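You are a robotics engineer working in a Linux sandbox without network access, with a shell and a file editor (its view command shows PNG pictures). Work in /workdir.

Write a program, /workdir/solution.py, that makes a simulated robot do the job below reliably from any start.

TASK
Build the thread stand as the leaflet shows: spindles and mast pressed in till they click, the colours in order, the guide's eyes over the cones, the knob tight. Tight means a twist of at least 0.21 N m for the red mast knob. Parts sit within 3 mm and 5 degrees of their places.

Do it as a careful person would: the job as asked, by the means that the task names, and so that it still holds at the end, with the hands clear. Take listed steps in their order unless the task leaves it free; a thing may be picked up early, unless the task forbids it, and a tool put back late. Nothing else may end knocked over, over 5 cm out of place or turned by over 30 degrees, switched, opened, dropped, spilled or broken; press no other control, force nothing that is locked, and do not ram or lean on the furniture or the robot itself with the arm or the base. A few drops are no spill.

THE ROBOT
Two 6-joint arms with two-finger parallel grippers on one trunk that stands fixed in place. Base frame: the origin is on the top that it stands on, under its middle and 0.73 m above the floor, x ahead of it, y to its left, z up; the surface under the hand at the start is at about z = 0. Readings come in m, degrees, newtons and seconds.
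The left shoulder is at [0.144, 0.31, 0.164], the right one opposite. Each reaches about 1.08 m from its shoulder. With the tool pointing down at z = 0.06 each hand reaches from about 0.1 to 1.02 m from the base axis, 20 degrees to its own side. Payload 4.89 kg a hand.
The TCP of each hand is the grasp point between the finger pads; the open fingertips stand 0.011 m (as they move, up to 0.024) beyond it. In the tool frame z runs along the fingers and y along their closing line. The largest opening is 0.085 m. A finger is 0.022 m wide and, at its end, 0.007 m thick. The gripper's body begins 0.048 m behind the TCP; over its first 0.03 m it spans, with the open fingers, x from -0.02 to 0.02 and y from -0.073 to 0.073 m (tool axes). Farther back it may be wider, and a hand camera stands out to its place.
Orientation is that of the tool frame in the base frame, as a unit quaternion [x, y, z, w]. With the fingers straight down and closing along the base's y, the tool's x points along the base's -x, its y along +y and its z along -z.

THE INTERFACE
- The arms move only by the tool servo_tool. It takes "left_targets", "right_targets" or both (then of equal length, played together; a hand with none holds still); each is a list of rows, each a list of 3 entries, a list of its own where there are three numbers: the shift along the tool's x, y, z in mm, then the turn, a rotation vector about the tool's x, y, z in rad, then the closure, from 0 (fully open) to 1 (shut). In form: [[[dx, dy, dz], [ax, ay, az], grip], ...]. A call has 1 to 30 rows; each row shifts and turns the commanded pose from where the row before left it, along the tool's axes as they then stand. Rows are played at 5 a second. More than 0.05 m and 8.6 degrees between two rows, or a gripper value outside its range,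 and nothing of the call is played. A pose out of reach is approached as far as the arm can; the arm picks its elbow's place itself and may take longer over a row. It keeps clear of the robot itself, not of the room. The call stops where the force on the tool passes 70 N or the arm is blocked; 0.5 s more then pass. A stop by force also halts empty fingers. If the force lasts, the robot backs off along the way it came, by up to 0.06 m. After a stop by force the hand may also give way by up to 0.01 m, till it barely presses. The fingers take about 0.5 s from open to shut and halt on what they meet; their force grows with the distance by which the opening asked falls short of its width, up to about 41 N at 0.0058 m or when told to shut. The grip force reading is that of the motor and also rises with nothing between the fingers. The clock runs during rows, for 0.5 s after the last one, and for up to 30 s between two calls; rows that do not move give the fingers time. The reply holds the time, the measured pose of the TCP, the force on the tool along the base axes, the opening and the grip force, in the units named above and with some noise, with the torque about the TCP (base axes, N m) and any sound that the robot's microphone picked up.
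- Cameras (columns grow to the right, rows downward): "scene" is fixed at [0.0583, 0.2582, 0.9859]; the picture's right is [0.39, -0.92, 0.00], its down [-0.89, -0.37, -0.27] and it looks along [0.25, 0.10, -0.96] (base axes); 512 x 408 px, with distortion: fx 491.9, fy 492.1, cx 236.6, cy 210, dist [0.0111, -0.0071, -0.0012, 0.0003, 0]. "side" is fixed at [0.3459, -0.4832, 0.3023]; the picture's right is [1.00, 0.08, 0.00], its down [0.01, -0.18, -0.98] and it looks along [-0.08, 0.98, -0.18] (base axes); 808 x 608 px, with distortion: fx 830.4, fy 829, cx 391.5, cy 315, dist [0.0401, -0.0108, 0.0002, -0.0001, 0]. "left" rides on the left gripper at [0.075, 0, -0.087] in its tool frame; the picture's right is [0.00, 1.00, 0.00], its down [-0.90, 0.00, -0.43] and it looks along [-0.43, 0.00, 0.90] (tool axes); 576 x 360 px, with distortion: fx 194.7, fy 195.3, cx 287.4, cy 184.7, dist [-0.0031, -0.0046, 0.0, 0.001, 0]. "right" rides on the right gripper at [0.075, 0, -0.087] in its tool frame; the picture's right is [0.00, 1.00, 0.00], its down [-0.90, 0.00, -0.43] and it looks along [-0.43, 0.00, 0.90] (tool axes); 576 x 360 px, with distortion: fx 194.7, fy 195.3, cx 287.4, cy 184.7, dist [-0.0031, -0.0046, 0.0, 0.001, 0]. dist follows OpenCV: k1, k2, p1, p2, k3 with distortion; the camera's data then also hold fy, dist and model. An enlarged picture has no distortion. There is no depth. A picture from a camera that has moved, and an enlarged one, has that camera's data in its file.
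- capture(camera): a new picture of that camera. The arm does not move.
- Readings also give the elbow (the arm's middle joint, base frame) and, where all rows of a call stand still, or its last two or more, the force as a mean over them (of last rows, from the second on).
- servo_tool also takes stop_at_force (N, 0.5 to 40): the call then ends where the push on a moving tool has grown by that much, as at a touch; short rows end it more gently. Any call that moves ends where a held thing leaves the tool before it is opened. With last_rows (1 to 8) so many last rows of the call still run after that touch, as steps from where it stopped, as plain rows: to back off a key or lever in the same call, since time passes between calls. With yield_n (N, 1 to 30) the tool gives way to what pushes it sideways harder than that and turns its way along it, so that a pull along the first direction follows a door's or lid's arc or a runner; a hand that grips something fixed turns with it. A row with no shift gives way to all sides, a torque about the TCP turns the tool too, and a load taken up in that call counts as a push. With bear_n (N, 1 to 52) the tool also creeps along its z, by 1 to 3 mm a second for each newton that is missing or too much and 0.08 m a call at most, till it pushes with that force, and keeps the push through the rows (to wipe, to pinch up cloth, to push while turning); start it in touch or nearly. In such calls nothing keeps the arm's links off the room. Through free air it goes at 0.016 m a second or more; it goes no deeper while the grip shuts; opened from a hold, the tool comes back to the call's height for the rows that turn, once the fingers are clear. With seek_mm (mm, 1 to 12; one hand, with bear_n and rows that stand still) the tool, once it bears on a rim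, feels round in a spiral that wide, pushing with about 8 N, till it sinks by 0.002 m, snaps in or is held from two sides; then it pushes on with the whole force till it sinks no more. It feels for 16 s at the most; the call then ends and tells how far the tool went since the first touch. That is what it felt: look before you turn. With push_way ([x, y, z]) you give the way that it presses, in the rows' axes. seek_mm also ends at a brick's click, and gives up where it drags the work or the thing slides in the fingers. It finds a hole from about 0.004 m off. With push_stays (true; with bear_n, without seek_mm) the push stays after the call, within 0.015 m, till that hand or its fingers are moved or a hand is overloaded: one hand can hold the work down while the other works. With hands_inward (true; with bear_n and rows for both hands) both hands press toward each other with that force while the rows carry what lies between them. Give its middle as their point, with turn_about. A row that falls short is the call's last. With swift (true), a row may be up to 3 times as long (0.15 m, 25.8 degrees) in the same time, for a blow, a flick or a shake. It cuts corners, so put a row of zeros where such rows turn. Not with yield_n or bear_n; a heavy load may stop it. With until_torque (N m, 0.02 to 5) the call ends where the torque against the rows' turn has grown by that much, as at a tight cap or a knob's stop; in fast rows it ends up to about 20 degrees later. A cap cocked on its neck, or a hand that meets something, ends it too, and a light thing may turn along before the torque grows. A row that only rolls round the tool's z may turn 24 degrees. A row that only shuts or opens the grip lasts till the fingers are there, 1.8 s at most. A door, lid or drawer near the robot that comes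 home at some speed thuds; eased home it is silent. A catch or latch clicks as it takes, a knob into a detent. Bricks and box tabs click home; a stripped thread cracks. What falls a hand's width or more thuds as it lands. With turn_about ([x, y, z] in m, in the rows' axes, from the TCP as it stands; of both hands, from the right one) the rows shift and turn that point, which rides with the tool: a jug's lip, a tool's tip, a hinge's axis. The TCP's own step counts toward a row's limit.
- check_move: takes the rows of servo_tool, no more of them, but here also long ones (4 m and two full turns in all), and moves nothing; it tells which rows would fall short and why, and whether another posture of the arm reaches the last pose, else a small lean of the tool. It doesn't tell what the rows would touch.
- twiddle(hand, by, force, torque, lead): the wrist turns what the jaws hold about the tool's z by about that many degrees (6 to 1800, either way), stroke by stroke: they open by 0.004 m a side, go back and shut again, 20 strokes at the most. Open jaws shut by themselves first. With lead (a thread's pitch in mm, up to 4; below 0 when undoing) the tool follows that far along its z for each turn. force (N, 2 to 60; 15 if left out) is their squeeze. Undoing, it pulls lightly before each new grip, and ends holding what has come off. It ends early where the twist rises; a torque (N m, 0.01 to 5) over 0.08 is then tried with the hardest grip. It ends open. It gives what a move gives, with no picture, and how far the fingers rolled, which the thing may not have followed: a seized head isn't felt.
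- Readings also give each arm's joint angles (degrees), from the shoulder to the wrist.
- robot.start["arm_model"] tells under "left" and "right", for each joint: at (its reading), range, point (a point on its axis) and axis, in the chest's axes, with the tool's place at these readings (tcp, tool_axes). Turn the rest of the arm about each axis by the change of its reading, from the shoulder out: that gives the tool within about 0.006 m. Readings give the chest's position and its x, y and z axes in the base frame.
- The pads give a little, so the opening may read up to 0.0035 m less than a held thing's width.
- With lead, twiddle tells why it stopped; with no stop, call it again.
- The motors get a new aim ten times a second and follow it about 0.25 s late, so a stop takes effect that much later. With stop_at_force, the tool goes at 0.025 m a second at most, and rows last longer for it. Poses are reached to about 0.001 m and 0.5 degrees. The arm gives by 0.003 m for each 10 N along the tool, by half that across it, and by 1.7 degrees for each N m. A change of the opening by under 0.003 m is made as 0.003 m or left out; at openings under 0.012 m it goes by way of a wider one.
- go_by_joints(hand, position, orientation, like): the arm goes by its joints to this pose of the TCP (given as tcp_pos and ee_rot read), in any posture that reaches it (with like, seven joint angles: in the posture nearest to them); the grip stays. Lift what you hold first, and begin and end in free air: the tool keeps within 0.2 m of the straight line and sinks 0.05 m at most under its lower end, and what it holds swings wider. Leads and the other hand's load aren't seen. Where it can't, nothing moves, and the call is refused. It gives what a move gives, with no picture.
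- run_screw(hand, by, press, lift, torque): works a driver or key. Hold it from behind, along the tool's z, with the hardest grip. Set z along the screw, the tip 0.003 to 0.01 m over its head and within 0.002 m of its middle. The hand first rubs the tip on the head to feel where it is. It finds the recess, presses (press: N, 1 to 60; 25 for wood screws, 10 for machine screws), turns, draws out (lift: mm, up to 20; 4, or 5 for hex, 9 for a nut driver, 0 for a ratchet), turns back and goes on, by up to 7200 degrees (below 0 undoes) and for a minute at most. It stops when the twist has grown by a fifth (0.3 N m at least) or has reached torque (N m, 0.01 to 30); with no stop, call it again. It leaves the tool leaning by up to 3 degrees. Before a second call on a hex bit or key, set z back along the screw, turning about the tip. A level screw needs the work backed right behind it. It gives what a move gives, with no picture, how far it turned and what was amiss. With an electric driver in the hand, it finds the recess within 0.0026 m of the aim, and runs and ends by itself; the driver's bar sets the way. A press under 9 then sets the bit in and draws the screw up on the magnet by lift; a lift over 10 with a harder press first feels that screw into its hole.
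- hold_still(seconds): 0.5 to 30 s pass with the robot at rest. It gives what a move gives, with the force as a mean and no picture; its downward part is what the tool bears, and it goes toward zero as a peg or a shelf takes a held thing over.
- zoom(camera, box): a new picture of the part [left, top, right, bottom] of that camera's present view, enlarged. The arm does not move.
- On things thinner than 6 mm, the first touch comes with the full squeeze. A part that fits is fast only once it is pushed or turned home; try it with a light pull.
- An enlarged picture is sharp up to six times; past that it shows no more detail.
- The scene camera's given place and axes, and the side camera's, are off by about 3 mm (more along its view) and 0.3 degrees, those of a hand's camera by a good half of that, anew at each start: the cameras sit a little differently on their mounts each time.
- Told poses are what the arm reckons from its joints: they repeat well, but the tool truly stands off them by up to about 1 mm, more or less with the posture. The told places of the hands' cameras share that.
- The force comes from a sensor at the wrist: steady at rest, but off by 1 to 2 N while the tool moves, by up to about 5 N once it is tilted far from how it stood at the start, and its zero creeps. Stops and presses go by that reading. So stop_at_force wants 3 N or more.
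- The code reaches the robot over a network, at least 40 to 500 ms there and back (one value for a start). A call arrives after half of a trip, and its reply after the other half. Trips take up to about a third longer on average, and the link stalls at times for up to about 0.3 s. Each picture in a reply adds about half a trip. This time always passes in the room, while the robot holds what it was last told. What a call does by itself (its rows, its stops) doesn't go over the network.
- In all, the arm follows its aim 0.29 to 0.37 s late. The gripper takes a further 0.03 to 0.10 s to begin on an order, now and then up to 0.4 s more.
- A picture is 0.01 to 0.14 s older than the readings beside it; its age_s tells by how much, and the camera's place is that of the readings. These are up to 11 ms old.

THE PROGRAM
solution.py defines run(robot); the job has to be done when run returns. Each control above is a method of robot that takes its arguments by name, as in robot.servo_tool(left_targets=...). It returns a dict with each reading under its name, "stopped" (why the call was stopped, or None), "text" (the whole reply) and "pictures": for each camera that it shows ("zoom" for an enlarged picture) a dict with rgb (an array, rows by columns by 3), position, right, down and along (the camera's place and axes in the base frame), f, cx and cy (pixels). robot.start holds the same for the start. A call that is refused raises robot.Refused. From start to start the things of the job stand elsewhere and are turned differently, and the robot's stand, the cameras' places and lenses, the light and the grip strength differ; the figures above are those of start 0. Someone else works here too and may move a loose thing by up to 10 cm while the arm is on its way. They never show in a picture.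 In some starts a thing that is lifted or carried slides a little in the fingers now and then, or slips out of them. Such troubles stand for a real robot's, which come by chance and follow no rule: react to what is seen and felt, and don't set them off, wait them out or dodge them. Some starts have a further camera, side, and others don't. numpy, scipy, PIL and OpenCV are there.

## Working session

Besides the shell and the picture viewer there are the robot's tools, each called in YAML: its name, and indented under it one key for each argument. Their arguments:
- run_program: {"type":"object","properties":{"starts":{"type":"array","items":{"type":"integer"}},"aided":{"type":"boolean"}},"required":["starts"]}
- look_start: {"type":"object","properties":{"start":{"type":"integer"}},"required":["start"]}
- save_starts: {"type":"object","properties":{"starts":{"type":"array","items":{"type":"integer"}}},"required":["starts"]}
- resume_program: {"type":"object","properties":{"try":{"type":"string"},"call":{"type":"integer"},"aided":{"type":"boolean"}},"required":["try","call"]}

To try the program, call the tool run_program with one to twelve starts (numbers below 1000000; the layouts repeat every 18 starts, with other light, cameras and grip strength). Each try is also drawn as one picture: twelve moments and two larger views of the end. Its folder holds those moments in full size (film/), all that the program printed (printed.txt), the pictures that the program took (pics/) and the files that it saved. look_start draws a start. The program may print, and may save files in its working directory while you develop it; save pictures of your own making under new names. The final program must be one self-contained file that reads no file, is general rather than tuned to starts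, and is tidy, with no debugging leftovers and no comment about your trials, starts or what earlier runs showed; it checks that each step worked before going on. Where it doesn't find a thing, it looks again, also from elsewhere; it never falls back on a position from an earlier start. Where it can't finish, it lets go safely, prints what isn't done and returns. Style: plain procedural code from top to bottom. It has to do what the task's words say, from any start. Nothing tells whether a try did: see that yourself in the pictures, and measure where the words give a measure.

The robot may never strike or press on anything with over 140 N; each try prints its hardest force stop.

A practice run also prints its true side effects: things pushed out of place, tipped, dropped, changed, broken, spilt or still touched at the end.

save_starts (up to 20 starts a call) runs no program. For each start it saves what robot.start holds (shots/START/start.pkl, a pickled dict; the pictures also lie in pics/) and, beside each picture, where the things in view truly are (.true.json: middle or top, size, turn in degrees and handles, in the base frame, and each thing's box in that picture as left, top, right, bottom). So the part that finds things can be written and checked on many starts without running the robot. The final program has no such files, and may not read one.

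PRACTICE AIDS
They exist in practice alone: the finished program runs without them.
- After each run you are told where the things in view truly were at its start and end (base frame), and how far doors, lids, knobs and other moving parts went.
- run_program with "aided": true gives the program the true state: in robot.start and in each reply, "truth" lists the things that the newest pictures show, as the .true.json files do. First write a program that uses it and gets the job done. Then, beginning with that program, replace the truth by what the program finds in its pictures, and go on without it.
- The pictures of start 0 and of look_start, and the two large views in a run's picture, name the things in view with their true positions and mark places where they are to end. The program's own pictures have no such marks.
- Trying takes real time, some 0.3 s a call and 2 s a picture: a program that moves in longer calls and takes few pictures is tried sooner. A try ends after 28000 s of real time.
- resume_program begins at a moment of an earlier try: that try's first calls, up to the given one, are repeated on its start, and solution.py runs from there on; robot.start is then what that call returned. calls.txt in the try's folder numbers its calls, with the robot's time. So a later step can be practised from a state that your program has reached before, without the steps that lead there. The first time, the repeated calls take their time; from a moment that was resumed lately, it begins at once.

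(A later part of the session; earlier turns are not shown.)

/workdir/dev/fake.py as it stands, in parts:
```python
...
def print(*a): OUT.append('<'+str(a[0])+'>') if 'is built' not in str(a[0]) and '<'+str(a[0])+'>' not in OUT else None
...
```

run_program:
  starts: [108,109,110,111,112,113]

```text
start 108: the program ran to its end; ended at 733 s after 410 calls; force stops 0; side effects: none; picture: runs/039_start108/film.png
truly, at the start (base frame, m): thread stand base middle [0.248, 0.332, 0.021], turned -16.0 degrees; black cone holder middle [0.188, 0.146, 0.018], turned 24.0 degrees; pink thread cone middle [0.484, 0.092, 0.054], turned 87.0 degrees; black cone holder middle [0.305, 0.145, 0.018], turned -95.0 degrees; cream thread cone middle [0.19, 0.036, 0.054], turned 170.0 degrees; black cone holder middle [0.432, 0.248, 0.018], turned -164.0 degrees; teal thread cone middle [0.399, 0.076, 0.054], turned 32.0 degrees; white thread guide middle [0.438, 0.407, 0.009], turned 86.0 degrees; steel spindle middle [0.181, 0.52, 0.055], turned -88.0 degrees; steel spindle middle [0.231, 0.522, 0.055], turned -88.0 degrees; steel spindle middle [0.281, 0.523, 0.055], turned -88.0 degrees; square mast middle [0.334, 0.525, 0.124], turned -88.0 degrees; red mast knob middle [0.291, 0.634, 0.01], turned -128.0 degrees; spindle block middle [0.256, 0.522, 0.017], turned -88.0 degrees; thread stand leaflet middle [0.629, 0.35, 0.133], turned -90.0 degrees; red drum middle [0.425, -0.05, 0.026], turned -90.0 degrees
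truly, at the end (base frame, m): thread stand base middle [0.248, 0.331, 0.021], turned -16.0 degrees; black cone holder middle [0.176, 0.326, 0.052], turned 172.0 degrees; pink thread cone middle [0.176, 0.326, 0.092], turned 130.0 degrees; black cone holder middle [0.242, 0.308, 0.052], turned -80.0 degrees; cream thread cone middle [0.242, 0.308, 0.092], turned -152.0 degrees; black cone holder middle [0.307, 0.29, 0.052], turned -164.0 degrees; teal thread cone middle [0.307, 0.29, 0.092], turned 47.0 degrees; white thread guide middle [0.25, 0.341, 0.225], turned -16.0 degrees; steel spindle middle [0.176, 0.326, 0.061], turned -136.0 degrees; steel spindle middle [0.241, 0.308, 0.061], turned -151.0 degrees; steel spindle middle [0.307, 0.29, 0.061], turned -150.0 degrees; square mast middle [0.259, 0.369, 0.13], turned -16.0 degrees; red mast knob middle [0.259, 0.369, 0.244], turned 25.0 degrees; spindle block middle [0.256, 0.522, 0.017], turned -88.0 degrees; thread stand leaflet middle [0.629, 0.35, 0.133], turned -90.0 degrees
the holder 3 is not where it was
The thread stand is built.

start 109: the program ran to its end; ended at 722 s after 395 calls; force stops 0; side effects: none; picture: runs/039_start109/film.png
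truly, at the start (base frame, m): thread stand base middle [0.248, 0.2, 0.021], turned -90.0 degrees; black cone holder middle [0.112, 0.14, 0.018], turned 179.0 degrees; pink thread cone middle [0.411, -0.1, 0.054], turned -141.0 degrees; black cone holder middle [0.26, -0.054, 0.018], turned 3.0 degrees; cream thread cone middle [0.243, 0.025, 0.054], turned 112.0 degrees; black cone holder middle [0.387, 0.07, 0.018], turned -67.0 degrees; teal thread cone middle [0.134, 0.032, 0.054], turned -54.0 degrees; white thread guide middle [0.395, 0.209, 0.009], turned 112.0 degrees; steel spindle middle [0.249, 0.371, 0.055], turned -92.0 degrees; steel spindle middle [0.299, 0.369, 0.055], turned -92.0 degrees; steel spindle middle [0.349, 0.368, 0.055], turned -92.0 degrees; square mast middle [0.402, 0.366, 0.124], turned -92.0 degrees; red mast knob middle [0.343, 0.444, 0.01], turned -12.0 degrees; thread stand leaflet middle [0.579, 0.2, 0.133], turned -90.0 degrees; spindle block middle [0.324, 0.368, 0.017], turned -92.0 degrees; red drum middle [0.375, -0.2, 0.026], turned -90.0 degrees
truly, at the end (base frame, m): thread stand base middle [0.247, 0.2, 0.021], turned -90.0 degrees; black cone holder middle [0.223, 0.268, 0.052], turned -166.0 degrees; pink thread cone middle [0.224, 0.269, 0.092], turned -108.0 degrees; black cone holder middle [0.223, 0.132, 0.052], turned 16.0 degrees; cream thread cone middle [0.223, 0.2, 0.092], turned 97.0 degrees; black cone holder middle [0.223, 0.2, 0.052], turned -22.0 degrees; teal thread cone middle [0.223, 0.132, 0.092], turned -58.0 degrees; white thread guide middle [0.257, 0.201, 0.225], turned -91.0 degrees; steel spindle middle [0.223, 0.268, 0.061], turned -120.0 degrees; steel spindle middle [0.223, 0.2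, 0.061], turned -75.0 degrees; steel spindle middle [0.223, 0.132, 0.061], turned -45.0 degrees; square mast middle [0.287, 0.2, 0.13], turned -91.0 degrees; red mast knob middle [0.287, 0.2, 0.244], turned -6.0 degrees; thread stand leaflet middle [0.579, 0.2, 0.133], turned -90.0 degrees
The thread stand is built.

start 110: the program ran to its end; ended at 869 s after 436 calls; force stops 0; side effects: none; picture: runs/039_start110/film.png
truly, at the start (base frame, m): thread stand base middle [0.301, 0.244, 0.021], turned -89.0 degrees; black cone holder middle [0.307, 0.03, 0.018], turned -79.0 degrees; pink thread cone middle [0.47, -0.005, 0.054], turned 168.0 degrees; black cone holder middle [0.163, 0.301, 0.018], turned -111.0 degrees; cream thread cone middle [0.122, 0.09, 0.054], turned -78.0 degrees; black cone holder middle [0.461, 0.101, 0.018], turned -78.0 degrees; teal thread cone middle [0.301, -0.061, 0.054], turned 0.0 degrees; white thread guide middle [0.441, 0.247, 0.009], turned -82.0 degrees; steel spindle middle [0.198, 0.425, 0.055], turned -98.0 degrees; steel spindle middle [0.248, 0.417, 0.055], turned -98.0 degrees; steel spindle middle [0.297, 0.41, 0.055], turned -98.0 degrees; square mast middle [0.349, 0.402, 0.124], turned -98.0 degrees; red mast knob middle [0.474, 0.505, 0.01], turned 108.0 degrees; spindle block middle [0.272, 0.414, 0.017], turned -98.0 degrees; red drum middle [0.425, -0.15, 0.026], turned -90.0 degrees; blue tape roll middle [0.29, -0.15, 0.024], turned -90.0 degrees
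truly, at the end (base frame, m): thread stand base middle [0.302, 0.244, 0.021], turned -89.0 degrees; black cone holder middle [0.277, 0.243, 0.052], turned -63.0 degrees; pink thread cone middle [0.277, 0.311, 0.092], turned -164.0 degrees; black cone holder middle [0.276, 0.311, 0.052], turned -95.0 degrees; cream thread cone middle [0.277, 0.243, 0.092], turned -77.0 degrees; black cone holder middle [0.278, 0.176, 0.052], turned -58.0 degrees; teal thread cone middle [0.279, 0.176, 0.092], turned 16.0 degrees; white thread guide middle [0.311, 0.244, 0.225], turned -90.0 degrees; steel spindle middle [0.276, 0.312, 0.061], turned -105.0 degrees; steel spindle middle [0.277, 0.244, 0.061], turned -105.0 degrees; steel spindle middle [0.278, 0.176, 0.061], turned -104.0 degrees; square mast middle [0.341, 0.244, 0.13], turned -90.0 degrees; red mast knob middle [0.341, 0.244, 0.244], turned 131.0 degrees; thread stand leaflet middle [0.618, 0.259, 0.133], turned -91.0 degrees; spindle block middle [0.272, 0.414, 0.017], turned -98.0 degrees
the holder 1 is not where it was
the pink cone is not between the fingers
The thread stand is built.

start 111: the program ran to its end; ended at 752 s after 391 calls; force stops 0; side effects: none; picture: runs/039_start111/film.png
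truly, at the start (base frame, m): thread stand base middle [0.273, 0.35, 0.021], turned 76.0 degrees; black cone holder middle [0.164, 0.177, 0.018], turned 70.0 degrees; pink thread cone middle [0.442, 0.207, 0.054], turned -60.0 degrees; black cone holder middle [0.353, 0.183, 0.018], turned -99.0 degrees; cream thread cone middle [0.261, 0.151, 0.054], turned -134.0 degrees; black cone holder middle [0.468, 0.088, 0.018], turned -178.0 degrees; teal thread cone middle [0.052, 0.152, 0.054], turned 117.0 degrees; white thread guide middle [0.451, 0.391, 0.009], turned -95.0 degrees; steel spindle middle [0.255, 0.558, 0.055], turned -94.0 degrees; steel spindle middle [0.305, 0.555, 0.055], turned -94.0 degrees; steel spindle middle [0.354, 0.551, 0.055], turned -94.0 degrees; square mast middle [0.407, 0.547, 0.124], turned -94.0 degrees; red mast knob middle [0.407, 0.625, 0.01], turned 83.0 degrees; spindle block middle [0.33, 0.553, 0.017], turned -94.0 degrees; red drum middle [0.425, -0.05, 0.026], turned -90.0 degrees; blue tape roll middle [0.29, -0.05, 0.024], turned -90.0 degrees
truly, at the end (base frame, m): thread stand base middle [0.272, 0.35, 0.021], turned 76.0 degrees; black cone holder middle [0.296, 0.344, 0.052], turned 116.0 degrees; pink thread cone middle [0.28, 0.279, 0.092], turned -44.0 degrees; black cone holder middle [0.312, 0.41, 0.052], turned -38.0 degrees; cream thread cone middle [0.296, 0.344, 0.092], turned -108.0 degrees; black cone holder middle [0.28, 0.279, 0.052], turned -163.0 degrees; teal thread cone middle [0.313, 0.41, 0.092], turned -152.0 degrees; white thread guide middle [0.263, 0.353, 0.225], turned 76.0 degrees; steel spindle middle [0.296, 0.345, 0.061], turned -149.0 degrees; steel spindle middle [0.313, 0.41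, 0.061], turned -119.0 degrees; steel spindle middle [0.28, 0.279, 0.061], turned -179.0 degrees; square mast middle [0.234, 0.36, 0.13], turned -104.0 degrees; red mast knob middle [0.234, 0.36, 0.244], turned 46.0 degrees; spindle block middle [0.33, 0.553, 0.017], turned -94.0 degrees
The thread stand is built.

start 112: the program ran to its end; ended at 754 s after 377 calls; force stops 0; side effects: none; picture: runs/039_start112/film.png
truly, at the start (base frame, m): thread stand base middle [0.305, 0.254, 0.021], turned -90.0 degrees; black cone holder middle [0.174, 0.047, 0.018], turned 161.0 degrees; pink thread cone middle [0.446, 0.091, 0.054], turned -19.0 degrees; black cone holder middle [0.415, -0.014, 0.018], turned 74.0 degrees; cream thread cone middle [0.354, 0.096, 0.054], turned -21.0 degrees; black cone holder middle [0.192, 0.207, 0.018], turned -10.0 degrees; teal thread cone middle [0.087, 0.131, 0.054], turned -149.0 degrees; white thread guide middle [0.44, 0.231, 0.009], turned -90.0 degrees; steel spindle middle [0.294, 0.436, 0.055], turned -85.0 degrees; steel spindle middle [0.344, 0.441, 0.055], turned -85.0 degrees; steel spindle middle [0.394, 0.445, 0.055], turned -85.0 degrees; square mast middle [0.446, 0.45, 0.124], turned -85.0 degrees; red mast knob middle [0.203, 0.294, 0.01], turned -3.0 degrees; thread stand leaflet middle [0.61, 0.229, 0.133], turned -92.0 degrees; red drum middle [0.425, -0.15, 0.026], turned -90.0 degrees; spindle block middle [0.369, 0.443, 0.017], turned -85.0 degrees
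truly, at the end (base frame, m): thread stand base middle [0.305, 0.254, 0.021], turned -91.0 degrees; black cone holder middle [0.281, 0.254, 0.052], turned -155.0 degrees; pink thread cone middle [0.282, 0.323, 0.092], turned 10.0 degrees; black cone holder middle [0.281, 0.186, 0.052], turned 88.0 degrees; cream thread cone middle [0.282, 0.254, 0.092], turned -7.0 degrees; black cone holder middle [0.282, 0.323, 0.052], turned 50.0 degrees; teal thread cone middle [0.281, 0.187, 0.092], turned -119.0 degrees; white thread guide middle [0.315, 0.255, 0.225], turned -91.0 degrees; steel spindle middle [0.282, 0.323, 0.061], turned -121.0 degrees; steel spindle middle [0.281, 0.255, 0.061], turned -121.0 degrees; steel spindle middle [0.28, 0.187, 0.061], turned -120.0 degrees; square mast middle [0.345, 0.254, 0.13], turned -91.0 degrees; red mast knob middle [0.345, 0.254, 0.244], turned -38.0 degrees; thread stand leaflet middle [0.61, 0.229, 0.133], turned -92.0 degrees; spindle block middle [0.369, 0.443, 0.017], turned -85.0 degrees
The thread stand is built.

start 113: the program ran to its end; ended at 723 s after 394 calls; force stops 0; side effects: none; picture: runs/039_start113/film.png
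truly, at the start (base frame, m): thread stand base middle [0.267, 0.289, 0.021], turned 172.0 degrees; black cone holder middle [0.359, 0.035, 0.018], turned -85.0 degrees; pink thread cone middle [0.471, 0.024, 0.054], turned 143.0 degrees; black cone holder middle [0.095, 0.163, 0.018], turned -135.0 degrees; cream thread cone middle [0.289, 0.134, 0.054], turned 66.0 degrees; black cone holder middle [0.451, 0.12, 0.018], turned -142.0 degrees; teal thread cone middle [0.161, 0.018, 0.054], turned 138.0 degrees; white thread guide middle [0.453, 0.26, 0.009], turned -79.0 degrees; steel spindle middle [0.248, 0.49, 0.055], turned -117.0 degrees; steel spindle middle [0.293, 0.468, 0.055], turned -117.0 degrees; steel spindle middle [0.337, 0.446, 0.055], turned -117.0 degrees; square mast middle [0.385, 0.422, 0.124], turned -117.0 degrees; red mast knob middle [0.486, 0.489, 0.01], turned 174.0 degrees; spindle block middle [0.315, 0.457, 0.017], turned -117.0 degrees; red drum middle [0.425, -0.15, 0.026], turned -90.0 degrees; blue tape roll middle [0.29, -0.15, 0.024], turned -90.0 degrees
truly, at the end (base frame, m): thread stand base middle [0.267, 0.289, 0.021], turned 172.0 degrees; black cone holder middle [0.27, 0.313, 0.052], turned -49.0 degrees; pink thread cone middle [0.337, 0.304, 0.092], turned 179.0 degrees; black cone holder middle [0.203, 0.322, 0.052], turned -67.0 degrees; cream thread cone middle [0.27, 0.314, 0.092], turned 103.0 degrees; black cone holder middle [0.337, 0.304, 0.052], turned -122.0 degrees; teal thread cone middle [0.204, 0.322, 0.092], turned 140.0 degrees; white thread guide middle [0.265, 0.279, 0.225], turned 172.0 degrees; steel spindle middle [0.203, 0.322, 0.061], turned -142.0 degrees; steel spindle middle [0.27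, 0.313, 0.061], turned -158.0 degrees; steel spindle middle [0.337, 0.304, 0.061], turned -145.0 degrees; square mast middle [0.261, 0.25, 0.13], turned -98.0 degrees; red mast knob middle [0.261, 0.25, 0.244], turned 154.0 degrees
The thread stand is built.
```

```bash
cd /workdir && cmp solution.py keep/sol_038.py && echo identical && wc -l solution.py && python3 -c "import ast;ast.parse(open('solution.py').read());print('parses')" && grep -n "def run" solution.py; grep -nE "\bopen\(|pickle|imwrite|imread|truth" solution.py | head
```

```text
identical
2205 solution.py
parses
2192:def run(robot):
```

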